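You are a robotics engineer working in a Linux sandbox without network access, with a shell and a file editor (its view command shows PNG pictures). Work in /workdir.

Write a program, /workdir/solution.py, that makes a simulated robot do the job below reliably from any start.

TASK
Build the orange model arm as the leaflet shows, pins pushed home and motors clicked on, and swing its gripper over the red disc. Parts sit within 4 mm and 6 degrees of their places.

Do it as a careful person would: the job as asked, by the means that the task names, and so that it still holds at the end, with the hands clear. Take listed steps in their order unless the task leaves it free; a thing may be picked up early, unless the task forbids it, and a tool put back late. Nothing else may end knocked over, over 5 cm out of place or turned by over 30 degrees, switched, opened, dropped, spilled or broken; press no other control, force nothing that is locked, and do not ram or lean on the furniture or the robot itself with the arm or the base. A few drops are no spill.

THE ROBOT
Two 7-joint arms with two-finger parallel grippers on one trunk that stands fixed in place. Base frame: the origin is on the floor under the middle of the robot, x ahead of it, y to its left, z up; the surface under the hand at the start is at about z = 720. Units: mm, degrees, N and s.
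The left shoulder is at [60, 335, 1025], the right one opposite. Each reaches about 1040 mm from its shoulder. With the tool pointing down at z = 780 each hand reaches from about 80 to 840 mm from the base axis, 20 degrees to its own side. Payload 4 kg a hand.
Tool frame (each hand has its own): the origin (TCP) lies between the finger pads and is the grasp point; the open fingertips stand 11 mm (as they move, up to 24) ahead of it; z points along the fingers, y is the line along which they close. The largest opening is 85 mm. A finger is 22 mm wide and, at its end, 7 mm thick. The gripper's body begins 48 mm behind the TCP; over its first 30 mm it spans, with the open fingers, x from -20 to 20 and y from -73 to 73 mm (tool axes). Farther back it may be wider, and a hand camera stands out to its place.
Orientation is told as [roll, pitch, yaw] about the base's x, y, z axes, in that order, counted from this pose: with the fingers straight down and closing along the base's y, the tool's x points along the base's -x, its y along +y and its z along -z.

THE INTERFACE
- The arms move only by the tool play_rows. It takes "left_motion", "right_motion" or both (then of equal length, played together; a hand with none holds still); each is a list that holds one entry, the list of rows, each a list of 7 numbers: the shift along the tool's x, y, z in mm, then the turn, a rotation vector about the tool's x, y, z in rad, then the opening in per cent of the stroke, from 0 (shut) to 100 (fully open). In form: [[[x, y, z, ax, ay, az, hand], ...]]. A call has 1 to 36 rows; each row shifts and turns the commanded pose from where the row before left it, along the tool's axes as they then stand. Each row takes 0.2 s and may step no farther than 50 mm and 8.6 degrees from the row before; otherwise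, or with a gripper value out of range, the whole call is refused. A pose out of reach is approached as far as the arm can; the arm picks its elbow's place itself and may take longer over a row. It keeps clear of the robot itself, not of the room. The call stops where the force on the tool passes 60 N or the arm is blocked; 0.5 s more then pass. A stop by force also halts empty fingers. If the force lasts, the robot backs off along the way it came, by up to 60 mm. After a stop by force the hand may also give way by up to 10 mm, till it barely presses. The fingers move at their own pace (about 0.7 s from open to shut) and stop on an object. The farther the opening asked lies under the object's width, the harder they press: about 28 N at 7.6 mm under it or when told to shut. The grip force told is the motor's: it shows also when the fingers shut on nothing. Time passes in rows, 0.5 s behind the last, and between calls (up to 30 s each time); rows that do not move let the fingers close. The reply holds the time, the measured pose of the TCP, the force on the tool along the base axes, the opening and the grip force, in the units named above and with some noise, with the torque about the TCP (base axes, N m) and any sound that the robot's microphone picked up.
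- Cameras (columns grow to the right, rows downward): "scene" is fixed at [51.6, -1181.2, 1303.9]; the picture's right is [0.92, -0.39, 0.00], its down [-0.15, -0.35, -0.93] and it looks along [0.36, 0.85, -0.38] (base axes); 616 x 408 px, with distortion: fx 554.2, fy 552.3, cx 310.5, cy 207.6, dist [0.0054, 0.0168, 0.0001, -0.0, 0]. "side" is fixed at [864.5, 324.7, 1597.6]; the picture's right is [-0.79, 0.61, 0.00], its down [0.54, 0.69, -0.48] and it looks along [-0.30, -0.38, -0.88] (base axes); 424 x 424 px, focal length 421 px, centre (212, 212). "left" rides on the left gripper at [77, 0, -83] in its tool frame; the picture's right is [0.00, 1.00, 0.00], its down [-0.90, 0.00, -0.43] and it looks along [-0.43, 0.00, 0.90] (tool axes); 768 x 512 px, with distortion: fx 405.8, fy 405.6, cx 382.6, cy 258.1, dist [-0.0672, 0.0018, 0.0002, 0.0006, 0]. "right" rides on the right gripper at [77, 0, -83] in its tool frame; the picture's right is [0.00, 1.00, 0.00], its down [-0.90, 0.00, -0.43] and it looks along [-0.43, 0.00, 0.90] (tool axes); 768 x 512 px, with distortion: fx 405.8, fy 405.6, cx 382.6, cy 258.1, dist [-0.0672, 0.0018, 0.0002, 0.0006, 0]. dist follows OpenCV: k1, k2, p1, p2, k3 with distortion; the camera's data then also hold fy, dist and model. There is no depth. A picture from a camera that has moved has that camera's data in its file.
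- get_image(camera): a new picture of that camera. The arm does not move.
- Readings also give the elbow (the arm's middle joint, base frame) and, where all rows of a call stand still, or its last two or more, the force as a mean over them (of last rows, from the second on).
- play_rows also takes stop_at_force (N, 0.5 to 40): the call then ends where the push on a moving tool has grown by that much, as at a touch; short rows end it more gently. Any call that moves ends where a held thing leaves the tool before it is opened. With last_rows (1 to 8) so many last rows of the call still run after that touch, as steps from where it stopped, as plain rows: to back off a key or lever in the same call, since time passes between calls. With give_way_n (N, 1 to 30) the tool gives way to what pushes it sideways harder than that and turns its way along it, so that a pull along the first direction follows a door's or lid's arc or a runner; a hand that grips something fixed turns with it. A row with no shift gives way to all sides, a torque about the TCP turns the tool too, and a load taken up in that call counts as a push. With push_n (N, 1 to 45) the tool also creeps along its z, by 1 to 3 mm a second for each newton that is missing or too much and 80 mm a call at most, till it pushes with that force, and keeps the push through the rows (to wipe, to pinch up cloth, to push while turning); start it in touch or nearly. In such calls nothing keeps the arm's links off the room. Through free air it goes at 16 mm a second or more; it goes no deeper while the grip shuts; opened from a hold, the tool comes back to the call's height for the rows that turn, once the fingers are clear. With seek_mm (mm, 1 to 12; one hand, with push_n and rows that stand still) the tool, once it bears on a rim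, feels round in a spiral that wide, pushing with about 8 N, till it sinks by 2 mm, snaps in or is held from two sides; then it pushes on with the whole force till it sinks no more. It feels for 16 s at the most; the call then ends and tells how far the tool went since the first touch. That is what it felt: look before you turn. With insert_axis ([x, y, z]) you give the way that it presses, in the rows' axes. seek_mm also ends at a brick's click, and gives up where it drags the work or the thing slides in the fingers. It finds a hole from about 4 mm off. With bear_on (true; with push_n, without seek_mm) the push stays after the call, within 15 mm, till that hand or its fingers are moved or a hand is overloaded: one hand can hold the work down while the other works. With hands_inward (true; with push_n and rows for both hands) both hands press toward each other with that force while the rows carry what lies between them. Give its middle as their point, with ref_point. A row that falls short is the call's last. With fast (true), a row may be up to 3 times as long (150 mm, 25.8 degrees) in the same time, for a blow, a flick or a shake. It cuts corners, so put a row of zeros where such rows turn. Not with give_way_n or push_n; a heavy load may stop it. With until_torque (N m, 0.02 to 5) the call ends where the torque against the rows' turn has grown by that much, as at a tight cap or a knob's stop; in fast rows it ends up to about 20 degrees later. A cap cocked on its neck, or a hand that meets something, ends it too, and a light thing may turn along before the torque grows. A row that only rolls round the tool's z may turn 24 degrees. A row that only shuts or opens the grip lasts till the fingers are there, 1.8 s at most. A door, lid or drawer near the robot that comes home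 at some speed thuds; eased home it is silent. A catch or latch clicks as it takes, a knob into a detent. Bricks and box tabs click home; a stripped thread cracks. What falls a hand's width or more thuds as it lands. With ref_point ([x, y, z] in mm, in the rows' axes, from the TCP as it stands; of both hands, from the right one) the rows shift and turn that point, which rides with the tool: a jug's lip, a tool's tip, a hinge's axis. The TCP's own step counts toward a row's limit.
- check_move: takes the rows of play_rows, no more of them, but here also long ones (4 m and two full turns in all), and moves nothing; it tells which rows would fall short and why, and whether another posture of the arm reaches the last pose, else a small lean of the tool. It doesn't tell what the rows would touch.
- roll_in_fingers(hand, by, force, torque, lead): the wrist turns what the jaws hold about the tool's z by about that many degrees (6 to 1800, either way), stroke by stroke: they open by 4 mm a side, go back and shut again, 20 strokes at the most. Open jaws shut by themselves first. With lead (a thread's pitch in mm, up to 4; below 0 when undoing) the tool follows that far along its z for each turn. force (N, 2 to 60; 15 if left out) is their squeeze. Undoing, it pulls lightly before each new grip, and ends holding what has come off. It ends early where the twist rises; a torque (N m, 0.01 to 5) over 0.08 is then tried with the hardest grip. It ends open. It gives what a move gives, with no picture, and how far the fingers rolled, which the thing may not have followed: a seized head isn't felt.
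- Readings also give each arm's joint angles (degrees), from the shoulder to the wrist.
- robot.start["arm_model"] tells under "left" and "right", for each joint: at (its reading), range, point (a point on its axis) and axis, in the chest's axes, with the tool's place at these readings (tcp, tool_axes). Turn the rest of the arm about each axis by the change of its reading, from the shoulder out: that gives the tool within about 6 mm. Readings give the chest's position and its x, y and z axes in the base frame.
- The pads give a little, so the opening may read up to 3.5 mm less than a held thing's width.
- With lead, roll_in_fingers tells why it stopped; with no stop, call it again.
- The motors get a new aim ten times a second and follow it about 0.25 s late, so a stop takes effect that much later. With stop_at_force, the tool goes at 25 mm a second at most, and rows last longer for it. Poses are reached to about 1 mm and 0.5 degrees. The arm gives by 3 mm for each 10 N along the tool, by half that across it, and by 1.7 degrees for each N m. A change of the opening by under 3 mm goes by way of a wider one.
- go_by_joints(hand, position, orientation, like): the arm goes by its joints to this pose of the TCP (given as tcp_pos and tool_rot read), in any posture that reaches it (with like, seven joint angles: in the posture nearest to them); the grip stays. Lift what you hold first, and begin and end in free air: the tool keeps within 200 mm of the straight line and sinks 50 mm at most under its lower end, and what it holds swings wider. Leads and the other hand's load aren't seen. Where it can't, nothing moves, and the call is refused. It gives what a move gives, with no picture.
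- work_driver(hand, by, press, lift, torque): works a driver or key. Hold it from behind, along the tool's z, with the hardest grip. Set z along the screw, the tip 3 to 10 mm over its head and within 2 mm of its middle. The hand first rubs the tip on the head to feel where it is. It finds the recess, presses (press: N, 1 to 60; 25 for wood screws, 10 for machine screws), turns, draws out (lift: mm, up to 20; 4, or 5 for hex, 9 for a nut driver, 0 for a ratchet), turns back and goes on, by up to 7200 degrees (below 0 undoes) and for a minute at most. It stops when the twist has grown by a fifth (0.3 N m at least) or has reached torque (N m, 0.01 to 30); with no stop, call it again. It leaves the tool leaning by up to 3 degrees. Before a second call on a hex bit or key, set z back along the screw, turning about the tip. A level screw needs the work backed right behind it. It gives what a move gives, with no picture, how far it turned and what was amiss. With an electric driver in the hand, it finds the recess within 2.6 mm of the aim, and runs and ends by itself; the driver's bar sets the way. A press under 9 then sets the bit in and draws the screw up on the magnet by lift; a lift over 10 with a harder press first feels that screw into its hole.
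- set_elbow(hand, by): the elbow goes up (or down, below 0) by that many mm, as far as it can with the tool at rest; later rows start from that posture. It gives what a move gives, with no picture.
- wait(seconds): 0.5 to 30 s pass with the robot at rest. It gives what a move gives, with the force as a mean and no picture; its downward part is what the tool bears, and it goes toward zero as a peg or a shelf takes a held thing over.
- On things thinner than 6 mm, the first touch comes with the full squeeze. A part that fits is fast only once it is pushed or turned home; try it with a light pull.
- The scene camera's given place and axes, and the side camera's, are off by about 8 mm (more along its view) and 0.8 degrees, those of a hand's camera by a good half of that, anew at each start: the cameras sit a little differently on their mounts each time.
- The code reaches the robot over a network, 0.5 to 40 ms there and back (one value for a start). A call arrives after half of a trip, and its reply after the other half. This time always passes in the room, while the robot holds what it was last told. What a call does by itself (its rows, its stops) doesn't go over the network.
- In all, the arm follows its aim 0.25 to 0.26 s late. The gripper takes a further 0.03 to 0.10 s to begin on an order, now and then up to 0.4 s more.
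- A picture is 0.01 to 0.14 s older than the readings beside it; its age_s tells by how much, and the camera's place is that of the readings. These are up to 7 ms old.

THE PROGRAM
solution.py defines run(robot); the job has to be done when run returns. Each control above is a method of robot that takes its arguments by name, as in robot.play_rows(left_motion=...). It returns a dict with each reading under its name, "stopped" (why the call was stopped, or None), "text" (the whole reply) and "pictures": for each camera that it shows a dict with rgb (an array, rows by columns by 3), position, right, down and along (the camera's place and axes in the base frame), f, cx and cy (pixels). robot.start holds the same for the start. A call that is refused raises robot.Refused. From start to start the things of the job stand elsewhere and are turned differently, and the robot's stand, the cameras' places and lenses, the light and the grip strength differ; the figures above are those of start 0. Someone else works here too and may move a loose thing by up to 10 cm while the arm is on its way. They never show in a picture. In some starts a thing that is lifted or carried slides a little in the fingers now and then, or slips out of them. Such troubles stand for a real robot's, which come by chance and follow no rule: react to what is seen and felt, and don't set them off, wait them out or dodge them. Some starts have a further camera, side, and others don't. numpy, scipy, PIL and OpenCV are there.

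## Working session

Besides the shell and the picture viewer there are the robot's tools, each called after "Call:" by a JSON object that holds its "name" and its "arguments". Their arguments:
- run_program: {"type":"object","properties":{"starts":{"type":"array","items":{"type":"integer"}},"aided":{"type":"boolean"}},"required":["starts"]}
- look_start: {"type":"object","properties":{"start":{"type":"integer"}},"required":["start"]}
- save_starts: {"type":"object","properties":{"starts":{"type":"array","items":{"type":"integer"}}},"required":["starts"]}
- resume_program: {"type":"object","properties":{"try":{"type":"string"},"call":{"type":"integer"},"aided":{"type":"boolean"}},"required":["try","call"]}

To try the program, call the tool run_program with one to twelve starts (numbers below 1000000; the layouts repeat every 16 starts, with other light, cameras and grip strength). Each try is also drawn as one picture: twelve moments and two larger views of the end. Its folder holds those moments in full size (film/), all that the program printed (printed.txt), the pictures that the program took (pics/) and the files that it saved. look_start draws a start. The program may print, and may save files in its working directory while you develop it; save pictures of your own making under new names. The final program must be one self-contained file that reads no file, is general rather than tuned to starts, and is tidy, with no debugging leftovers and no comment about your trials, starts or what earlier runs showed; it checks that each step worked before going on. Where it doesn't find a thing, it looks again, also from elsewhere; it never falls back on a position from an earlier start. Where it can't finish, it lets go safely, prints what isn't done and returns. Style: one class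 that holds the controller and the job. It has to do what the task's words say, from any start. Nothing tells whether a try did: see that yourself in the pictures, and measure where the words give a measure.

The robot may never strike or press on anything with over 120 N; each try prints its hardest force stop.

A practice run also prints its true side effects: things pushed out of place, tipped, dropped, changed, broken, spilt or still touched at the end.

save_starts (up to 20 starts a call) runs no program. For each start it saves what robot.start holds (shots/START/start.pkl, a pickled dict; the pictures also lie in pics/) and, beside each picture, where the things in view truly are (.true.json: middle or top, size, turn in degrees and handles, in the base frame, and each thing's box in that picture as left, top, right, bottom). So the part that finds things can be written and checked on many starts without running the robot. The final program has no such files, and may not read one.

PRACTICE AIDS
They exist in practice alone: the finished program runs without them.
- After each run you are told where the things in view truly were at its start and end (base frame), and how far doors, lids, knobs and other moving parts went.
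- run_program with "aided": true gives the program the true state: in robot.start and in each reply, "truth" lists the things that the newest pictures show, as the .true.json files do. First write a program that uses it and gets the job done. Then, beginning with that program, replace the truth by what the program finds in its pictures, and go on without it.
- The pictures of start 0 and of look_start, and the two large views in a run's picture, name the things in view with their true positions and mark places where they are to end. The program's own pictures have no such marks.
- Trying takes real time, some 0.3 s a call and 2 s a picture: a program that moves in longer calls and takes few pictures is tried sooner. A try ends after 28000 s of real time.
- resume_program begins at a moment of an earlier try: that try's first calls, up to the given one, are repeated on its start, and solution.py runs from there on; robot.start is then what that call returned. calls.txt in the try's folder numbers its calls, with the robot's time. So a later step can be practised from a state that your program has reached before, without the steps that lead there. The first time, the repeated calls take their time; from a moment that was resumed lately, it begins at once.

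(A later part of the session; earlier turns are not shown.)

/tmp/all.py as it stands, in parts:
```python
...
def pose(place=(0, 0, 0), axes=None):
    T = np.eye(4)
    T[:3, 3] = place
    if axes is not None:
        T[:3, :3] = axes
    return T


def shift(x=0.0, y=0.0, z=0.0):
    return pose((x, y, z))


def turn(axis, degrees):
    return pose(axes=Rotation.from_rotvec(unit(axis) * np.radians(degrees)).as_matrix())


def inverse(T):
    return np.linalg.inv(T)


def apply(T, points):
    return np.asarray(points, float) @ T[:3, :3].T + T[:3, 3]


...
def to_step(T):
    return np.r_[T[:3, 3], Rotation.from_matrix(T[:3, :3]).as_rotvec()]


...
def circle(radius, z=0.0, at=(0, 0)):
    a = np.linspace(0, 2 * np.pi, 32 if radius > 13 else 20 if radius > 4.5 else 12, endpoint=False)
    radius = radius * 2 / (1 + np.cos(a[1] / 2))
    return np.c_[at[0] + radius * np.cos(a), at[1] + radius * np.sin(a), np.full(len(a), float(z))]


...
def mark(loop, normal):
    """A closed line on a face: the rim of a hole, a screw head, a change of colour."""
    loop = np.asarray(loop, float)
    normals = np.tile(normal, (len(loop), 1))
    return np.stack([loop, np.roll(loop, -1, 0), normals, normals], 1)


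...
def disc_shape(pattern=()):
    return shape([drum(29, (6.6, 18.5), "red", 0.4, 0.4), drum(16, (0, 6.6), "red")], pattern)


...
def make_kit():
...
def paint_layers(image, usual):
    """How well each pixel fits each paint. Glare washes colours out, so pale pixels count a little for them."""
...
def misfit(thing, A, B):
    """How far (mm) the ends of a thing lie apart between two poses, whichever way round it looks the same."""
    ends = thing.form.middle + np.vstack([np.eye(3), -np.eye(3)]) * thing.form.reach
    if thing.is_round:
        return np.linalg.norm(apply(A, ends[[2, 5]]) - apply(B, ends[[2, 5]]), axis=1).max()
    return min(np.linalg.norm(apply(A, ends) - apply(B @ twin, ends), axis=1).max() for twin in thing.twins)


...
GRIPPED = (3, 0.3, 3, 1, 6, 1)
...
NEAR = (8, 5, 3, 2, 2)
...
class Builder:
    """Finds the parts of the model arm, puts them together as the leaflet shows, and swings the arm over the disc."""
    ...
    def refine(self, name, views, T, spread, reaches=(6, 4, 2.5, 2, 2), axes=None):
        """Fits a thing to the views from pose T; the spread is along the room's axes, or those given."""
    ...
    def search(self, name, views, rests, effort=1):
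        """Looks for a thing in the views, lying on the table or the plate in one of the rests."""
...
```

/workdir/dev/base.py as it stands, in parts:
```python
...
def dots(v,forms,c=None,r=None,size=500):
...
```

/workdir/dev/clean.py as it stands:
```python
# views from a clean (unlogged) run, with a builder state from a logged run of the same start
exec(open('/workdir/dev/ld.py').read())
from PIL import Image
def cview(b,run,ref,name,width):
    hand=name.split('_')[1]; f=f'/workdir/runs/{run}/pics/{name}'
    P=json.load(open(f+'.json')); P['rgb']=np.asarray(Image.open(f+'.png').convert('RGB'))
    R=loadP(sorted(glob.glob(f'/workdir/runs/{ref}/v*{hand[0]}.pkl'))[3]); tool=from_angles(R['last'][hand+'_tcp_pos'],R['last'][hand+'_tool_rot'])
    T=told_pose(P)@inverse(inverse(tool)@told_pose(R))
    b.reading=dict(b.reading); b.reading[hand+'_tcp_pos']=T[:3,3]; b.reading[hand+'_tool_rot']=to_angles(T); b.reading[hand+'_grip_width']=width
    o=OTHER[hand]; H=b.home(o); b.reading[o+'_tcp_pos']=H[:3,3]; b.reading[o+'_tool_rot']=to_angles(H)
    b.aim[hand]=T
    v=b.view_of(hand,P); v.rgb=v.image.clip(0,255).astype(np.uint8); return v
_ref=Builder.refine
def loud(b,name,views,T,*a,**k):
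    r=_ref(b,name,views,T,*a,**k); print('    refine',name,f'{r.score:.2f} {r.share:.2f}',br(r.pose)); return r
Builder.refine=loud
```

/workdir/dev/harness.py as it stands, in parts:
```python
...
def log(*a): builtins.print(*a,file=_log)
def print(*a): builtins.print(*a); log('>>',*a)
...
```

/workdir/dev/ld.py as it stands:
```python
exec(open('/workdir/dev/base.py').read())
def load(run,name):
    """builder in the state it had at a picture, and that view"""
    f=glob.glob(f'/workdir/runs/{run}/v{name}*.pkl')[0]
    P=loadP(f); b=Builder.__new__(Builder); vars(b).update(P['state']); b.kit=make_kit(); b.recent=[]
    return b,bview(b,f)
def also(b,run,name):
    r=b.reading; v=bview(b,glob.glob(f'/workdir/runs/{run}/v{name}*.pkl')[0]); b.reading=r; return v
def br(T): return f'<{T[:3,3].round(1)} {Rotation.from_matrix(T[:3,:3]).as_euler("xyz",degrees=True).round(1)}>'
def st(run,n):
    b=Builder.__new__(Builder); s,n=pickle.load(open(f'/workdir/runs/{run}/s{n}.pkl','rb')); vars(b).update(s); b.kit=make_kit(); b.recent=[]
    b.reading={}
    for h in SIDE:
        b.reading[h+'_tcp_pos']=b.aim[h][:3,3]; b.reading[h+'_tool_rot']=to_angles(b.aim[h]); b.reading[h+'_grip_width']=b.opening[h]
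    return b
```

```bash
cd /workdir; python3 - <<'E'
import glob,re,numpy as np,collections,pickle
n=0; trig=0; rows=[]; first=collections.defaultdict(list)
for f in sorted(glob.glob('runs/02[0-9]*/log.txt')+glob.glob('runs/030*/log.txt')):
    L=open(f).read().split('\n')
    for i,l in enumerate(L):
        m=re.search(r'follow_load\( (\w+) \[(.*?)\]',l)
        if not m: continue
        R=[]
        for l2 in L[i+1:]:
            r=re.search(r'refine ([a-z ]+) (\d\.\d+) (\d\.\d+) <\[(.*?)\] \[(.*?)\]> d \[(.*?)\] \[(.*?)\]',l2)
            if not r: break
            R.append((r[1],float(r[2]),*[np.array(r[k].split(),float) for k in (4,5,6,7)]))
        if not R: continue
        fin=re.search(r'=follow_load (\d\.\d+)',l2)
        if not fin: continue
        n+=1; fin=float(fin[1]); first[R[0][0]].append(R[0][1])
        run=f.split('/')[1]
        if len(R)>1:
            trig+=1
            w=min(R,key=lambda r:abs(r[1]-fin)); d=np.linalg.norm(w[2]-R[0][2])
            if d>2.5: print(run,m[2],R[0][0],f'near {R[0][1]:.2f} -> {fin:.2f} moved {d:.1f}', (w[3]-R[0][3]+180).round()%360-180)
        elif np.linalg.norm(R[0][4])>3: print('    near moved',run,m[2],R[0][0],R[0][1],R[0][4],R[0][5])
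print(n,trig)
for k,a in first.items(): print(k,len(a),np.percentile(a,[2,10,50,90]).round(2))
E
```

```text
020_start20 v001l elbow pin near 0.09 -> 0.31 moved 8.8 [ 22.  59. -45.]
020_start20 v002l elbow pin near 0.09 -> 0.32 moved 9.3 [ 22.  60. -45.]
021_start20 v229l lower arm near 0.45 -> 0.78 moved 2.6 [-2.  0.  0.]
    near moved 021_start20 v249r v253l lower arm 0.83 [ 1.6 -0.2  3.7] [0.4 0.6 0.2]
021_start20 v419l elbow pin near 0.04 -> 0.13 moved 13.2 [-141.   53.  141.]
    near moved 021_start20 v431l elbow pin 0.9 [-0.7  0.   3. ] [-0.   0.7 -0. ]
    near moved 021_start20 v483r conduit 0.86 [0.4 0.1 4.1] [ 0.1  2.1 -0.1]
    near moved 021_start26 v076r post 0.7 [ 3.6 -0.1  0.9] [-0.1 -3.3 -0. ]
    near moved 021_start26 v155r black motor 0.85 [ 0.6 -0.1 -3.5] [-0.  -0.6 -0. ]
    near moved 022_start33 v326r forearm 0.81 [ 0.6  0.7 -3.1] [ 0.3 -2.2 -0.3]
    near moved 022_start34 v224l lower arm 0.87 [-0.9 -4.5  2.9] [-2.6  0.3 -0.7]
    near moved 022_start34 v330r v334l forearm 0.73 [ 1.1 -0.  -3.4] [ 0.5 -2.6  0.6]
    near moved 022_start34 v425r conduit 0.89 [0.  0.4 4.5] [ 0.2  1.5 -0.4]
    near moved 022_start34 v428r conduit 0.89 [-0.1 -0.1  5. ] [-0.2  0.6  0.1]
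    near moved 022_start34 v448r gripper 0.87 [ 0.6 -1.2 -2.7] [-0.6 -0.3 -0.1]
    near moved 022_start36 v077r post 0.68 [ 4.  -0.2 -0.1] [-0.2 -3.9  0. ]
022_start37 v307r shoulder pin near 0.65 -> 0.71 moved 2.8 [-10.   3.  10.]
    near moved 022_start37 v455r conduit 0.81 [0.1 0.2 3.6] [0.2 0.6 0. ]
022_start38 v216l lower arm near 0.57 -> 0.82 moved 2.8 [-4.  0.  0.]
    near moved 022_start38 v267l shoulder pin 0.74 [1.6 0.1 3.3] [-0.2  0.3  0.1]
022_start39 v152l black motor near 0.62 -> 0.88 moved 6.4 [  0. -11.   0.]
    near moved 022_start39 v329l v332r shoulder pin 0.7 [-2.9 -0.1 -2.5] [ 0.1 -7.  -0.2]
    near moved 022_start40 v313l v316r shoulder pin 0.78 [-2.7  0.3 -3.1] [-0.6 -6.9  0.5]
022_start40 v613r blue motor near 0.61 -> 0.72 moved 14.3 [  0. -29.   0.]
    near moved 022_start40 v708r conduit 0.86 [ 0.2 -0.1  3.9] [-0.1  0.9  0. ]
    near moved 022_start42 v301r forearm 0.66 [ 4.2  0.1 -2.4] [ 0.1 -2.1  0.4]
022_start42 v304r v308l forearm near 0.48 -> 0.57 moved 4.0 [0. 0. 0.]
    near moved 022_start42 v354r elbow pin 0.85 [ 3.3  0.3 -0.5] [-0.6  2.3 -0.4]
    near moved 023_start1 v315r forearm 0.68 [ 2.7  0.  -2.3] [-0.2 -1.3 -0.2]
    near moved 023_start1 v423r forearm 0.71 [ 3.2  0.1 -3.3] [-0.  -1.4 -0. ]
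    near moved 023_start1 v496r forearm 0.68 [ 2.8  0.1 -3. ] [-0.1 -1.4 -0.1]
    near moved 023_start1 v518r forearm 0.68 [ 2.5  0.2 -2. ] [ 0.2 -0.7 -0.2]
    near moved 023_start1 v551r forearm 0.68 [ 2.8  0.1 -3. ] [ 0.1 -1.1 -0.4]
    near moved 023_start12 v242l disc 0.94 [-0.  -0.3 -6.4] [-3.2 -0.2  0.1]
    near moved 023_start13 v200r cradle 0.92 [-0.  -0.  -3.8] [-0.1 -0.2  0. ]
023_start14 v275l lower arm near 0.14 -> 0.80 moved 23.7 [-6.  1.  2.]
023_start14 v409r v413l forearm near 0.33 -> 0.69 moved 5.4 [ 1. -4.  0.]
    near moved 023_start3 v385l forearm 0.74 [-1.4  0.  -2.7] [0.1 0.2 0. ]
023_start6 v125l turret near 0.22 -> 0.89 moved 24.0 [1. 0. 0.]
023_start9 v242r cradle near 0.37 -> 0.42 moved 4.8 [-149.   17.  149.]
023_start9 v278r v281l cradle near 0.58 -> 0.65 moved 5.5 [  0. -20.   0.]
    near moved 024_start1 v185r cradle 0.77 [ 2.8 -1.  -3.5] [-1.5 -3.2 -0.1]
    near moved 024_start11 v202r cradle 0.84 [ 1.5  0.6 -3.7] [ 1.2 -3.4  0. ]
    near moved 024_start11 v387r forearm 0.84 [ 1.   0.3 -4.8] [ 0.1 -3.5 -0.1]
    near moved 024_start12 v450l blue motor 0.89 [0.9 0.1 3.2] [-0.1  0.2  0.1]
024_start13 v194r cradle near 0.20 -> 0.53 moved 23.4 [  1. -25.   0.]
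    near moved 024_start13 v218r cradle 0.67 [ 1.2  0.9 -4.1] [ 1.4 -0.9  0. ]
    near moved 024_start2 v292r cradle 0.86 [ 5.  -0.3 -4.2] [-0.9 -9.5  0. ]
    near moved 024_start2 v494r forearm 0.76 [-2.  8. -0.] [-0.4 -0.2 -3.3]
    near moved 024_start4 v127r post 0.69 [ 3.2 -0.3 -0.2] [-0.3 -3.4 -0. ]
    near moved 024_start4 v299r disc 0.78 [ 1.1 -0.1 -3.1] [-0.3 -4.6 -0. ]
024_start6 v098r post near 0.37 -> 0.53 moved 9.2 [  0. -10.   0.]
    near moved 024_start6 v387l shoulder pin 0.71 [ 0.9 -0.1  3.8] [-0.  -2.6 -0.1]
    near moved 024_start6 v610l v614r gripper 0.87 [ 0.1 -0.  -3.2] [-0.  -0.2  0.3]
    near moved 024_start8 v382r forearm 0.75 [-1.   8.1 -0.2] [-0.2 -0.4 -3.3]
    near moved 024_start8 v456l v469r forearm 0.77 [ 0.5  0.3 -3.3] [ 0.6 -0.7 -0.1]
025_start48 v326l v330r lower arm near 0.34 -> 0.73 moved 4.2 [-1.  5.  0.]
025_start50 v073r post near 0.44 -> 0.79 moved 20.3 [ 0. -2.  0.]
    near moved 025_start50 v316r disc 0.9 [ 3.6  0.1 -2.9] [ 0.4 -5.6 -0.1]
    near moved 025_start51 v174r cradle 0.78 [ 3.2  0.4 -3. ] [ 1.  -7.6 -0.1]
025_start51 v564l v567r shoulder pin near 0.46 -> 0.83 moved 9.7 [-21.  -2. -22.]
025_start51 v759l gripper near 0.35 -> 0.46 moved 39.2 [-29.   0.   0.]
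025_start51 v762l v766r gripper near 0.25 -> 0.39 moved 43.9 [28. -1.  0.]
    near moved 025_start52 v078r pedestal 0.88 [ 2.8  0.2 -5.2] [-0.1 -2.5  0. ]
    near moved 025_start54 v236r cradle 0.67 [ 1.8  0.2 -6.7] [ 0.3 -2.4  0. ]
    near moved 025_start54 v401r disc 0.89 [ 0.9  0.3 -3.1] [0.3 0.4 0. ]
    near moved 025_start55 v419l shoulder pin 0.72 [ 1.3 -0.   3. ] [-0.1  0.5 -0. ]
    near moved 025_start58 v398r disc 0.84 [ 1.8 -0.2 -2.7] [-0.6 -3.3  0. ]
    near moved 025_start58 v551r v555l forearm 0.73 [-1.9 -0.1 -5.3] [ 0.5 -0.4 -0.2]
    near moved 025_start60 v076r post 0.67 [ 3.5 -0.  -0. ] [ 0.  -3.3  0. ]
    near moved 025_start60 v290r disc 0.92 [ 1.5 -0.4 -3.5] [-0.7  3.8  0.1]
    near moved 025_start62 v304r disc 0.94 [-1.6 -0.1 -3.7] [-0.4  8.1  0. ]
026_start54 v486r v490l lower arm near 0.32 -> 0.79 moved 26.1 [1. 4. 0.]
027_start64 v230r disc near 0.55 -> 0.64 moved 20.1 [  2. -48.  -4.]
027_start64 v233r disc near 0.62 -> 0.79 moved 23.7 [  1. -16.   0.]
    near moved 027_start65 v346r forearm 0.84 [ 1.3  0.5 -3.3] [-0.2 -2.4 -0.2]
    near moved 027_start65 v451r conduit 0.81 [ 0.4 -0.1  7.7] [-0.2  2.7  0.2]
    near moved 027_start65 v454r conduit 0.84 [-0.5  0.1  3.1] [ 0.1 -1.5  0.2]
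    near moved 027_start65 v484r v488l gripper 0.78 [-3.2  0.  -0.1] [-0.1  2.3 -0.8]
    near moved 027_start67 v311l shoulder pin 0.72 [1.8 0.  3.3] [ 0.1 -0.2 -0. ]
    near moved 027_start67 v496r conduit 0.8 [ 0.7 -0.   3.3] [-0.1 -1.2  0. ]
    near moved 027_start69 v110l turret 0.93 [ 2.4 -0.1 -3. ] [-0.2 -4.2 -0. ]
    near moved 027_start70 v084r post 0.67 [ 3.4 -0.1 -0.6] [-0.1 -3.  -0. ]
027_start71 v232l lower arm near 0.48 -> 0.82 moved 3.6 [-3.  1. -1.]
    near moved 027_start71 v435r conduit 0.84 [0.4 0.2 4.4] [ 0.2  0.2 -0. ]
    near moved 027_start76 v313l shoulder pin 0.76 [1.2 0.  3.2] [ 0.1 -7.4  0.1]
027_start76 v313l v316r shoulder pin near 0.56 -> 0.75 moved 5.3 [-3. -1. -4.]
027_start77 v051l pedestal near 0.31 -> 0.73 moved 24.1 [0. 2. 0.]
    near moved 027_start77 v055l pedestal 0.78 [10.4 -1.7 -4.7] [-1.3 -5.4 -0. ]
027_start77 v156r black motor near 0.61 -> 0.86 moved 7.1 [  0. -12.   0.]
    near moved 027_start77 v280l shoulder pin 0.77 [1.9 0.  3.1] [ 0.2 -0.2  0.2]
    near moved 027_start78 v439r blue motor 0.74 [-2.9 -0.   2.3] [-0.1  4.6 -0. ]
028_start80 v079r post near 0.22 -> 0.66 moved 32.6 [  0. -23.   0.]
    near moved 028_start80 v467l shoulder pin 0.68 [1.6 0.1 3. ] [-0.1 -0.7  0. ]
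    near moved 028_start81 v267r disc 0.91 [ 2.5  0.3 -2.1] [0.3 1.4 0. ]
028_start81 v304r disc near 0.64 -> 0.74 moved 23.7 [ -3. -56.   4.]
    near moved 028_start81 v325r disc 0.73 [-0.1  0.2  3.9] [ 0.5 13.3 -0.1]
028_start81 v425r v437l disc near 0.51 -> 0.68 moved 24.0 [  6. -82.  -6.]
    near moved 028_start81 v730r forearm 0.82 [ 1.5 -0.1 -4.6] [-0.6 -3.2 -0.3]
    near moved 028_start83 v454l v457r forearm 0.79 [ 1.1  0.  -3.1] [ 0.5 -3.1 -0.1]
    near moved 028_start84 v288l cradle 0.91 [2.2 0.2 5.6] [-0.1 -1.   0.2]
    near moved 028_start84 v442r shoulder pin 0.7 [1.8 0.  3.3] [0.1 0.3 0.1]
028_start84 v463l v467r shoulder pin near 0.49 -> 0.74 moved 4.0 [-40.  -4. -42.]
028_start85 v076r post near 0.39 -> 0.70 moved 29.2 [  0. -11.   0.]
028_start90 v478r blue motor near 0.17 -> 0.86 moved 27.1 [1. 3. 0.]
    near moved 030_start100 v272r shoulder pin 0.69 [2.  0.  3.1] [-0.2  0.8 -0. ]
    near moved 030_start100 v299l shoulder pin 0.69 [ 1.4 -0.1  3.1] [ 0.3 -0.3 -0.1]
030_start105 v085r post near 0.45 -> 0.77 moved 16.4 [ 0. -1.  0.]
    near moved 030_start105 v258r v262l lower arm 0.8 [ 2.9 -0.1  4.1] [ 0.   1.7 -0.2]
2319 123
elbow pin 147 [0.33 0.71 0.85 0.89]
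pedestal 174 [0.77 0.8  0.85 0.89]
post 176 [0.4  0.63 0.73 0.81]
turret 190 [0.75 0.84 0.89 0.92]
cradle 212 [0.59 0.67 0.81 0.91]
black motor 182 [0.67 0.73 0.81 0.87]
disc 182 [0.53 0.79 0.88 0.93]
lower arm 248 [0.5  0.7  0.83 0.9 ]
shoulder pin 208 [0.48 0.61 0.83 0.88]
forearm 194 [0.6  0.68 0.76 0.84]
blue motor 136 [0.62 0.71 0.79 0.84]
conduit 130 [0.71 0.76 0.83 0.87]
gripper 140 [0.59 0.73 0.84 0.89]
```

```bash
cd /workdir; cat > dev/t54.py <<'E'
# disc in the hand: fit variants from perturbed starts
__name__='x'
exec(open('dev/clean.py').read()); Builder.refine=_ref
import re,copy
cases=[]
for f in sorted(glob.glob('runs/02[3-8]*/log.txt')+glob.glob('runs/030*/log.txt')):
    L=open(f).read().split('\n')
    for i,l in enumerate(L):
        m=re.search(r'follow_load\( (\w+) \[v(\d+)\w\]',l)
        if m and 'refine disc' in L[i+1]: cases.append((f.split('/')[1],m[2],m[1]))
def gen():
    for run,n,h in cases[::2]:
        b,v=load(run,n)
        if h in b.held: yield run+' '+n,b,v,h
    for n in ('265_right','268_right'):
        b,_=load('030_start105','210'); yield '029 '+n,b,cview(b,'029_start105','030_start105',n,57.7),'right'
K=make_kit(); plain=K['disc']
ringed=copy.copy(plain); ringed.form=disc_shape([mark(circle(r,18.5),Z) for r in (11.2,16.3,21.4,25.3)])
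def opened(v):
    w=copy.copy(v); red=paint_layers(v.image,v.light)[...,1]>0.5
    k=cv2.getStructuringElement(cv2.MORPH_ELLIPSE,(9,9))
    m=cv2.morphologyEx(red.astype(np.uint8),cv2.MORPH_CLOSE,k)
    w.image=np.where(m[...,None]>0,cv2.morphologyEx(v.image,cv2.MORPH_OPEN,k),v.image); return w
rng=np.random.default_rng(0); R=[]
for name,b,v,h in gen():
    tool=b.tool(h); T0=tool@inverse(b.held[h].square); w=opened(v)
    def one(view,thing,T,reaches):
        b.kit=dict(K,disc=thing); return b.refine('disc',[view],T,GRIPPED,reaches,tool)
    ref=max([one(w,plain,T0,r) for r in (NEAR,(3,2,2))]+[one(w,plain,tool@inverse(b.held[h].pose),(3,2,2))],key=lambda f:f.score)
    if ref.score<0.75: print('skip',name,round(ref.score,2)); continue
    row=[]
    for k in range(5):
        c=pose(apply(ref.pose,(0,0,12)),tool[:3,:3])
        T=T0 if k==0 else c@shift(rng.normal(0,2),0,rng.normal(0,2))@turn(Y,rng.normal(0,4))@inverse(c)@ref.pose
        A=one(v,plain,T,NEAR); B=max(A,one(v,plain,T,(3,2,2)),key=lambda f:f.score); C=one(v,ringed,T,NEAR); D=one(w,plain,T,NEAR); E=max(D,one(w,plain,T,(3,2,2)),key=lambda f:f.score)
        R.append([(misfit(plain,f.pose,ref.pose),f.score) for f in (A,B,C,D,E)])
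    if name.startswith('029'): print(name,np.round(R[-5],2).tolist())
R=np.array(R)
for k,n in enumerate(('now','+narrow','rings','opened','opened+narrow')):
    e,s=R[:,k].T; print(f'{n:14s} err>1.5 {np.mean(e>1.5):.3f} err>2.5 {np.mean(e>2.5):.3f} wrong&sure {np.mean((e>2.5)&(s>.65)):.3f} median err {np.median(e):.2f} score true {np.percentile(s[e<1.5],[5,50]).round(2)} wrong {np.percentile(np.r_[s[e>2.5],0],[50,90]).round(2)}')
E
time python3 dev/t54.py
```

```text
skip 023_start12 221 0.56
skip 025_start52 247 0.72
skip 025_start53 223 0.75
skip 025_start55 327 0.72
skip 025_start58 401 0.67
skip 027_start64 236 0.52
skip 028_start87 269 0.7
skip 029 265_right 0.71
029 268_right [[0.04, 0.88], [0.04, 0.88], [4.82, 0.35], [0.0, 0.91], [0.0, 0.91]]
now            err>1.5 0.361 err>2.5 0.206 wrong&sure 0.164 median err 1.05 score true [0.79 0.89] wrong [0.79 0.9 ]
+narrow        err>1.5 0.318 err>2.5 0.215 wrong&sure 0.173 median err 0.52 score true [0.79 0.91] wrong [0.8 0.9]
rings          err>1.5 0.285 err>2.5 0.224 wrong&sure 0.039 median err 1.07 score true [0.78 0.89] wrong [0.52 0.69]
opened         err>1.5 0.076 err>2.5 0.061 wrong&sure 0.036 median err 0.07 score true [0.79 0.89] wrong [0.72 0.82]
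opened+narrow  err>1.5 0.067 err>2.5 0.055 wrong&sure 0.030 median err 0.07 score true [0.79 0.89] wrong [0.69 0.8 ]
real	2m19.032s
user	2m18.187s
sys	0m1.237s
```

```bash
cd /workdir; cat > dev/t55.py <<'E'
s=open('dev/t54.py').read(); exec(s[:s.index('rng=')])
want=('023_start12 221','025_start52 247','025_start53 223','025_start55 327','025_start58 401','027_start64 236','028_start87 269','029 265_right')
cases=[c for c in cases if c[0]+' '+c[1] in want]; cases=[c for c in cases for _ in (0,1)]
ims=[]
for name,b,v,h in gen():
    if name not in want: continue
    tool=b.tool(h); T0=tool@inverse(b.held[h].square); w=opened(v); w.rgb=w.image.clip(0,255).astype(np.uint8)
    f=b.refine('disc',[w],T0,GRIPPED,NEAR,tool); print(name,f.score,to_step(inverse(T0)@f.pose)*[1,1,1,57,57,57])
    ims.append(dots(w,[(plain.form,f.pose)],apply(T0,(0,0,10)),42,380))
cv2.imwrite('v/a.png',np.vstack([np.hstack(ims[:4]),np.hstack(ims[4:8])])[...,::-1])
E
python3 dev/t55.py
```

```text
023_start12 221 0.5627362321996818 [-0.19 -0.18 -3.55 -0.34 -3.04  0.02]
025_start52 247 0.7173123077107381 [ 0.66  0.41 -0.52  0.52 -0.89  0.02]
025_start53 223 0.7485526713668641 [-0.03 -0.12 -1.02 -0.67  0.57  0.01]
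025_start55 327 0.7211043782609246 [ 0.67 -0.11 -0.11 -0.16 -0.18 -0.12]
025_start58 401 0.6267234024875487 [ 1.86 -0.18 -1.77 -0.52 -4.8   0.01]
027_start64 236 0.5156622234270481 [  3.7    0.3   -3.16   0.32 -10.84  -0.11]
028_start87 269 0.6299538978456639 [ 0.53 -0.1  -0.1   0.01  1.52  0.02]
029 265_right 0.7067243536202373 [-1.09  0.1  -1.12  0.02  8.36 -0.  ]
```

View /workdir/v/a.png

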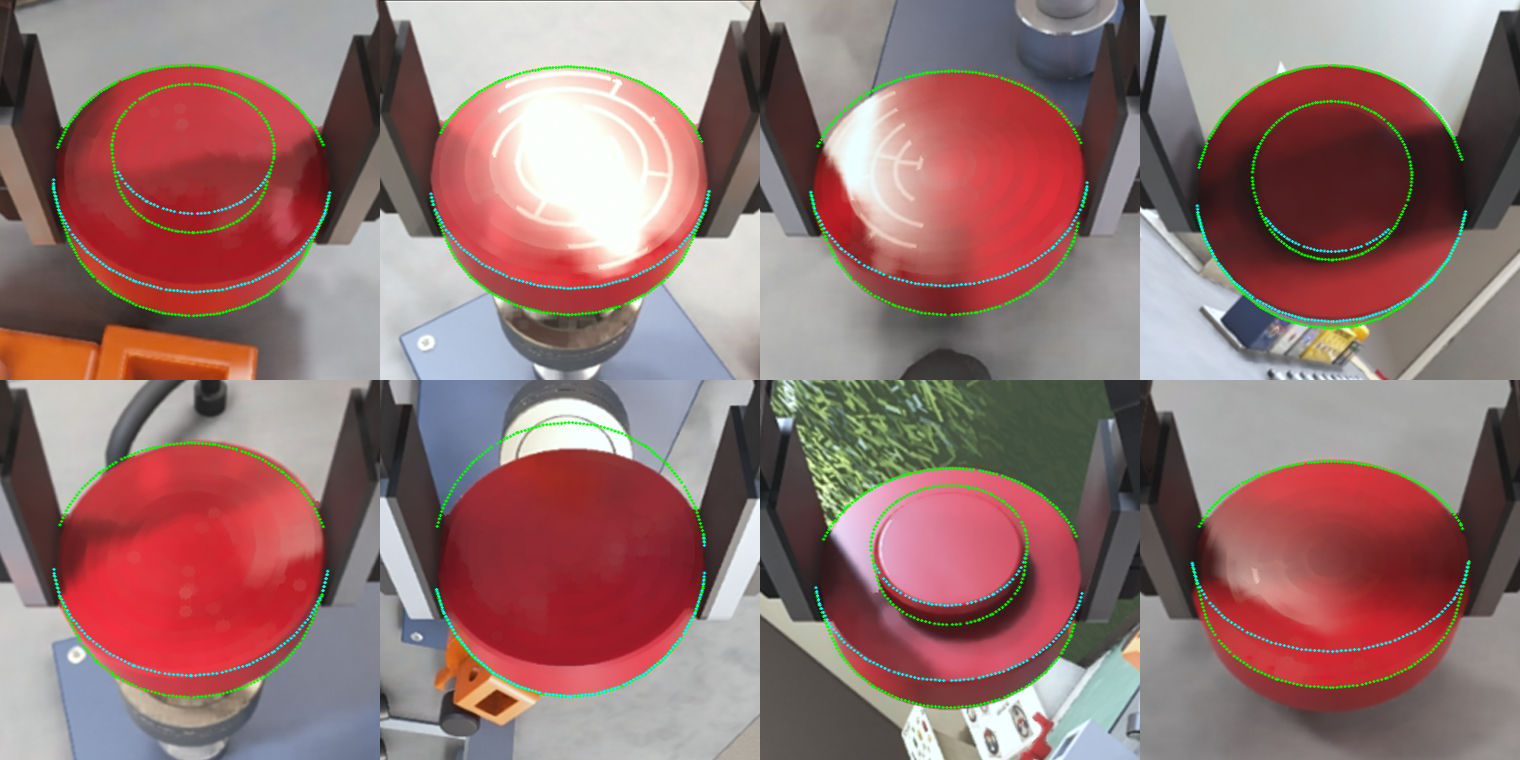

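```bash
cd /workdir; cat > dev/t56.py <<'E'
s=open('dev/t54.py').read(); exec(s[:s.index('rng=')])
cases=[]; ims=[]
for name,b,v,h in gen():
    tool=b.tool(h); T0=tool@inverse(b.held[h].square); w=opened(v); w.rgb=w.image.clip(0,255).astype(np.uint8)
    ims.append(dots(v,[(plain.form,T0)],apply(T0,(0,0,10)),42,500))
    for r in ((2,),(3,2,2),(5,3,2,2),(8,),(8,5),NEAR):
        f=b.refine('disc',[w],T0,GRIPPED,r,tool); print(name,r,round(f.score,2),to_step(inverse(T0)@f.pose)*[1,1,1,57,57,57])
    print(br(T0))
cv2.imwrite('v/a.png',np.hstack(ims)[...,::-1])
E
python3 dev/t56.py
```

```text
029 265_right (2,) 0.33 [ 0.03  0.05  1.1   0.04  1.26 -0.  ]
029 265_right (3, 2, 2) 0.39 [-2.37  0.17  2.92  0.13  6.85 -0.01]
029 265_right (5, 3, 2, 2) 0.71 [-0.97  0.07 -1.27 -0.02  8.24 -0.02]
029 265_right (8,) 0.67 [-2.22 -0.02  0.15 -0.05 10.05 -0.  ]
029 265_right (8, 5) 0.72 [-1.65  0.02 -0.65 -0.02  8.96 -0.01]
029 265_right (8, 5, 3, 2, 2) 0.71 [-1.09  0.1  -1.12  0.02  8.36 -0.  ]
<[ 492.4 -297.2  744.8] [   0.2   -0.1 -150.4]>
029 268_right (2,) 0.19 [-0.22  0.02  0.16  0.05  0.7   0.02]
029 268_right (3, 2, 2) 0.4 [-0.69 -0.1   1.57 -0.19  4.41 -0.03]
029 268_right (5, 3, 2, 2) 0.65 [-0.98 -0.26 -1.06 -0.42  8.19  0.03]
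029 268_right (8,) 0.91 [-3.11 -0.09 -1.11 -0.19  0.51  0.01]
029 268_right (8, 5) 0.91 [-3.14 -0.1  -1.2  -0.28 -0.07 -0.01]
029 268_right (8, 5, 3, 2, 2) 0.91 [-2.96 -0.11 -1.43 -0.45 -0.6  -0.01]
<[ 575.5 -135.1  843. ] [ -0.8  -4.2 120.7]>
```

View /workdir/v/a.png

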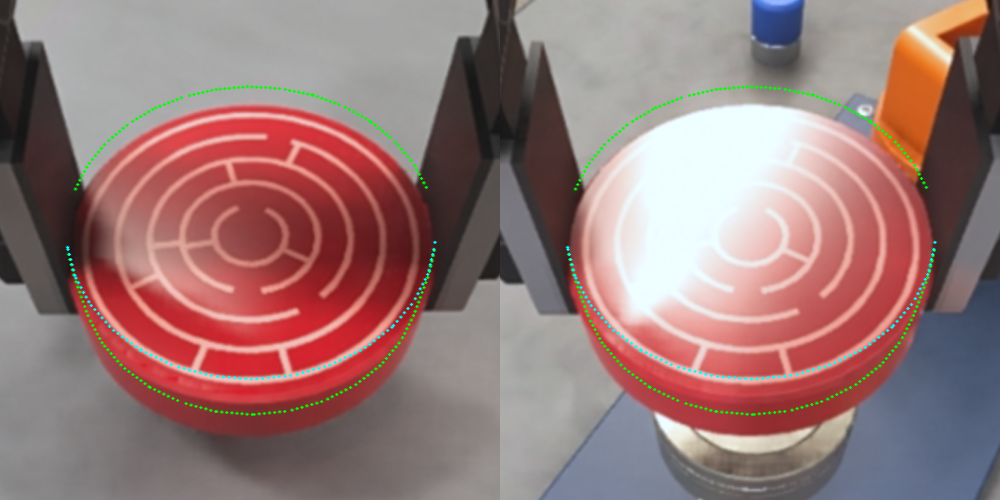

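```bash
cd /workdir; for c in "023_start6 v125l" "027_start77 v051l" "030_start105 v085r" "028_start90 v478r" "027_start77 v156r" "022_start39 v152l" "022_start40 v613r"; do set -- $c; echo "== $c"; grep -B3 -A26 "follow_load( [a-z]* \[$2\]" runs/$1/log.txt | grep -v "refine.* 0\.[0-5]. \|pic v\|plan" | cut -c1-170 | sed 's/ J \[.*//' | head -16; done
```

```text
== 023_start6 v125l
     #123 217s/2.0 l 2  [494.8, 243.0, 773.4] [0.0, 0.2, 98.0] F [-0.14, 0.02, 0.42] w 31.8 37.5
     #124 218s/1.6 l 3  [496.1, 242.8, 800.6] [-0.3, 0.2, 98.0] F [-2.5, 2.2, 13.9] w 26.7 22.1
    follow_load( left [v125l] ) @125
    =follow_load 0.89 cpu 0.3
  =take True cpu 0.8
  insert( turret left {grip={name=turret pose=<[ 1.5  0.4 79. ] [-179.4    0.2 -179.9]> width=32 cost=0.00 spares=[20 13 7] square=<[ 4.  0. 53.] [180.   0. 180.]>} pose=
>> DROP turret 3 35 [495. 242. 915.]
     #127 219s/35.4 l 35  [495.6, 242.6, 801.1] [-0.2, 0.2, 98.0] F [-0.5, 0.1, 0.7] w 0.2 23.7 stopped in row 1 (left hand): the held thing left the tool; the commanded 
     #128 220s/1.9 r 0 {'seconds': 0.7} [441.4, -521.0, 1109.3] [-0.2, 0.4, -69.8] F [-0.09, 0.14, 0.08] w 38.5 0.0
>> The turret slipped out of the fingers.
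  =insert None cpu 0.5
=assemble None cpu 2.1
assemble( turret ) @128
  find( turret ) @128
    look_at( [486.7 242.5 719.9] 380 [] ) @128
       #130 223s/2.8 l 7  [486.7, 134.9, 971.0] [0.2, -4.4, 90.1] F [-0.6, -0.4, 0.1] w 0.2 24.4
== 027_start77 v051l
     #49 107s/2.3 l 2  [458.7, 260.5, 748.5] [0.1, -0.5, 3.6] F [-0.17, 0.26, 1.49] w 57.5 32.0
     #50 108s/1.1 l 3  [458.5, 259.9, 772.9] [0.1, -0.6, 3.6] F [-0.4, 0.5, 0.5] w 58.1 0.1
    follow_load( left [v051l] ) @51
       refine pedestal 0.72 1.00 <[457.7 261.2 721.7] [1.2 1.7 3.5]> d [0.7 1.3 0.7] [ 1.1  2.3 -0.1]
       refine pedestal 0.73 1.00 <[457.2 261.2 722. ] [1.1 4.  4. ]> d [ 2.4  1.3 -1.2] [ 1.  -7.4  0.5]
       refine pedestal 0.70 1.00 <[457.8 261.3 721.8] [ 1.2 -0.5  3.2]> d [ 1.4  1.3 -5.6] [ 1.1  6.1 -0.5]
       refine pedestal 0.73 1.00 <[457.4 261.2 721.8] [1.2 3.7 4. ]> d [-3.1  1.3  4.3] [ 1.1 -1.7  0.4]
    =follow_load 0.73 cpu 0.6
  =take True cpu 2.8
  insert( pedestal left {grip={name=pedestal pose=<[-2.4 -0.4 50.9] [-179.     4.6  179.7]> width=58 cost=0.00 spares=[20 13 7] square=<[-0.   0.  27.8] [180.   0. 180.]>
     #53 117s/7.3 l 36  [583.5, 71.0, 891.0] [2.9, -1.7, -144.1] F [-0.4, 0.0, -1.7] w 15.4 32.2
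     #54 120s/3.5 l 14  [624.3, 12.9, 830.3] [-0.5, -4.5, -75.8] F [0.4, -0.2, -1.7] w 15.4 32.1
    line_up( pedestal left ) @54
      follow_load( left [v055l] ) @55
         refine pedestal 0.78 0.73 <[626.7   0.4 774.7] [ -0.9  -5.3 -75.5]> d [10.4 -1.7 -4.7] [-1.3 -5.4 -0. ]
      =follow_load 0.78 cpu 0.1
== 030_start105 v085r
     #84 167s/0.9 r 1  [577.1, -135.6, 832.8] [0.2, 0.4, -75.1] F [0.15, -0.09, -0.71] w 17.6 35.4
    line_up( post right ) @84
      follow_load( right [v085r] ) @85
         refine post 0.77 0.96 <[ 576.8 -135.8  758.2] [ -0.3  -0.3 -75.1]> d [ 0.8 -0.6 -3.3] [-0.5 -0.4  0. ]
         refine post 0.75 0.94 <[ 576.5 -134.6  762.4] [ -0.3  -3.2 -75. ]> d [-0.8 -0.6 -3.3] [-0.4  2.7  0.1]
      =follow_load 0.77 cpu 0.7
    =line_up True cpu 0.7
  =insert None cpu 1.0
=assemble None cpu 1.9
assemble( post ) @85
  insert( post right {grip={name=post pose=<[ 0.2 -0.1 74.6] [ 179.5   -0.7 -180. ]> width=18 cost=0.00 spares=[20 13 7] square=<[-0.  0. 57.] [180.   0. 180.]>} pose=<[ 
     #87 170s/2.5 r 6  [577.5, -135.8, 851.1] [0.8, 0.8, -45.1] F [-0.4, 0.1, -1.1] w 17.6 34.4
    line_up( post right ) @87
      follow_load( right [v088r] ) @88
      =follow_load 0.80 cpu 0.1
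    =line_up True cpu 0.2
== 028_start90 v478r
     #476 864s/1.6 r 2  [396.8, -441.7, 754.0] [0.1, 0.0, 3.4] F [0.33, -0.08, 0.04] w 24.2 34.9
     #477 865s/1.9 r 3  [396.5, -442.1, 779.3] [0.1, 0.0, 3.3] F [0.0, -0.2, 0.1] w 23.3 0.0
    follow_load( right [v478r] ) @478
       refine blue motor 0.83 0.92 <[ 398.2 -440.8  723.6] [ 1.1 -8.2  3.1]> d [ 2.   1.1 -3.1] [ 0.9 -2.2 -0.2]
       refine blue motor 0.86 0.98 <[ 396.8 -440.9  718.9] [1.1 4.8 3.4]> d [-0.   1.1 -1.6] [ 1.  -1.2  0.1]
       refine blue motor 0.81 0.94 <[ 397.6 -441.3  732.9] [  0.9 -22.3   2.9]> d [ 0.6  0.7 -1.3] [ 0.7 -4.3 -0.3]
       refine blue motor 0.66 0.95 <[ 395.8 -441.7  737.9] [  0.5 -25.9   2.8]> d [ 3.6  0.4 -5.4] [ 0.2 -7.9 -0.4]
    =follow_load 0.86 cpu 2.7
  =take True cpu 4.3
  insert( blue motor right {grip={name=blue motor pose=<[-5.4 -0.1 60.2] [-179.     4.8  180. ]> width=24 cost=0.00 spares=[20 13 7] square=<[-0.  0. 33.] [180.   0. 180.
     #480 867s/0.9 r 36  [395.1, -441.6, 779.4] [0.1, 0.1, 3.3] F [-0.9, 0.3, 0.9] w 0.0 27.8 stopped in row 1 (right hand): the held thing left the tool; the commanded p
     #481 869s/1.0 r 0 {'seconds': 0.7} [396.4, -441.6, 779.1] [0.1, 0.0, 3.4] F [-0.13, -0.09, -0.09] w 0.0 27.9
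>> The blue motor slipped out of the fingers.
  =insert None cpu 3.8
=assemble None cpu 16.2
assemble( blue motor ) @481
== 027_start77 v156r
     #154 243s/1.2 r 2  [739.1, -85.2, 752.1] [-0.3, 14.5, -118.5] F [0.03, 0.06, -0.02] w 23.8 31.9
     #155 244s/1.3 r 3  [739.2, -85.1, 776.7] [-0.3, 14.5, -118.4] F [-0.5, -0.4, -0.2] w 23.8 32.2
    follow_load( right [v156r] ) @156
       refine black motor 0.77 0.99 <[737.2 -88.4 756. ] [  -0.4  -30.9 -118.1]> d [ 0.7 -0.1  5.7] [-0.1 -0.4  0. ]
       refine black motor 0.86 0.99 <[740.3 -82.8 751.4] [  -0.2  -12.7 -118.3]> d [0.1 0.  3.8] [ 0.1 -0.2 -0. ]
       refine black motor 0.74 1.00 <[740.3 -82.7 756.5] [  -0.3  -18.6 -118.2]> d [ 0.4 -0.   0.9] [ 0.  -0.1  0. ]
    =follow_load 0.86 cpu 1.4
  =take True cpu 2.0
  lay_down( right ) @156
     #158 255s/6.4 r 22  [503.4, -164.5, 779.9] [-0.6, 27.2, -30.2] F [0.1, 1.5, -0.6] w 23.8 31.5
    follow_load( right [v159r] ) @159
       refine black motor 0.84 0.99 <[ 496.4 -160.7  758.1] [ -0.4  -1.9 -29.9]> d [0.1 0.  2.3] [ 0.1 -1.9  0. ]
    =follow_load 0.84 cpu 0.1
     #160 257s/2.0 r 7 {'stop_at_force': 4} [503.7, -165.1, 753.1] [-0.6, 27.3, -30.2] F [0.2, -0.1, 0.8] w 23.8 31.5 stopped in row 7 (right hand): the force on the tool
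     #161 258s/1.2 r 2  [503.7, -165.1, 753.0] [-0.6, 27.3, -30.2] F [-0.06, -0.07, 0.08] w 43.9 0.0
     #162 259s/0.8 r 3  [513.4, -169.8, 775.5] [-0.6, 27.2, -30.2] F [0.5, 0.2, -0.2] w 43.9 0.1
== 022_start39 v152l
     #150 239s/1.7 l 2  [724.8, 34.6, 752.2] [0.0, 14.9, 134.1] F [0.03, -0.05, 0.28] w 24.1 30.9
     #151 240s/1.4 l 3  [725.0, 33.5, 776.5] [0.0, 14.9, 134.1] F [0.1, -0.3, 0.1] w 24.1 30.5
    follow_load( left [v152l] ) @152
       refine black motor 0.71 1.00 <[708.4  51.  716.5] [ -0.3 -30.3 134.2]> d [ 0.1 -0.3  2.5] [-0.2 -0.2  0.1]
    =follow_load 0.88 cpu 0.6
  =take True cpu 1.6
  lay_down( left ) @152
     #154 252s/11.6 l 29  [457.6, 200.4, 778.5] [0.1, 27.4, 0.1] F [0.1, 0.3, -1.7] w 24.1 31.0
    follow_load( left [v155l] ) @155
       refine black motor 0.84 0.99 <[448.5 200.6 756.4] [ 0.3 -1.4  0. ]> d [ 0.1 -0.   2.1] [ 0.  -1.6  0.1]
    =follow_load 0.84 cpu 0.1
     #156 254s/4.0 l 7 {'stop_at_force': 4} [457.4, 200.7, 752.6] [0.1, 27.4, 0.0] F [-0.4, -0.5, 0.1] w 24.1 30.9 stopped in row 7 (left hand): the force on the tool cha
     #157 255s/1.7 l 2  [457.4, 200.7, 752.6] [0.1, 27.4, 0.0] F [-0.22, -0.01, 0.19] w 43.7 0.0
     #158 256s/1.6 l 3  [469.3, 200.4, 775.3] [0.0, 27.4, 0.0] F [-0.4, -0.7, 0.1] w 43.7 0.1
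     #159 257s/1.4 l 3  [489.8, 200.4, 815.1] [0.0, 27.4, 0.0] F [-0.9, -1.2, 0.8] w 43.7 0.1
  =lay_down None cpu 1.5
== 022_start40 v613r
     #611 1002s/1.6 r 2  [694.5, -147.4, 752.1] [-0.1, 0.0, 101.3] F [-0.01, 0.02, -0.04] w 24.0 32.6
     #612 1003s/1.6 r 3  [694.4, -146.3, 778.3] [-0.1, 0.0, 101.3] F [-0.3, -0.3, -0.5] w 24.0 32.8
    follow_load( right [v613r] ) @613
       refine blue motor 0.72 1.00 <[ 694.5 -146.4  759.4] [ -0.  -29.5 101.5]> d [-0.7 -0.1  0. ] [0.1 0.5 0.1]
    =follow_load 0.72 cpu 0.4
  =take True cpu 0.7
  lay_down( right ) @613
     #615 1018s/10.4 r 36  [445.7, 141.0, 882.0] [-0.4, 29.6, -90.6] F [-0.1, 0.5, -0.7] w 24.0 33.2
     #616 1019s/2.4 r 4  [444.7, 141.1, 777.1] [-0.4, 29.5, -90.1] F [0.3, 0.0, -0.1] w 24.0 32.8
    follow_load( right [v617r] ) @617
       refine blue motor 0.69 1.00 <[444.6 150.2 761.7] [ -0.4  -1.5 -89.9]> d [0.4 0.  1. ] [-0.1 -1.5 -0.1]
    =follow_load 0.69 cpu 0.1
     #618 1021s/2.5 r 7 {'stop_at_force': 4} [445.1, 140.7, 753.8] [-0.4, 29.5, -90.1] F [0.3, -0.2, 1.4] w 24.0 32.8 stopped in row 7 (right hand): the force on the tool
     #619 1022s/1.0 r 2  [445.1, 140.6, 753.7] [-0.4, 29.5, -90.1] F [-0.04, 0.0, 0.18] w 43.9 0.0
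     #620 1024s/1.2 r 3  [444.6, 128.3, 776.0] [-0.4, 29.5, -90.1] F [0.7, 0.1, -0.1] w 43.9 0.1
     #621 1025s/1.6 r 3  [445.0, 106.6, 815.0] [-0.4, 29.5, -90.2] F [-0.2, 0.9, -0.3] w 43.9 0.0
```

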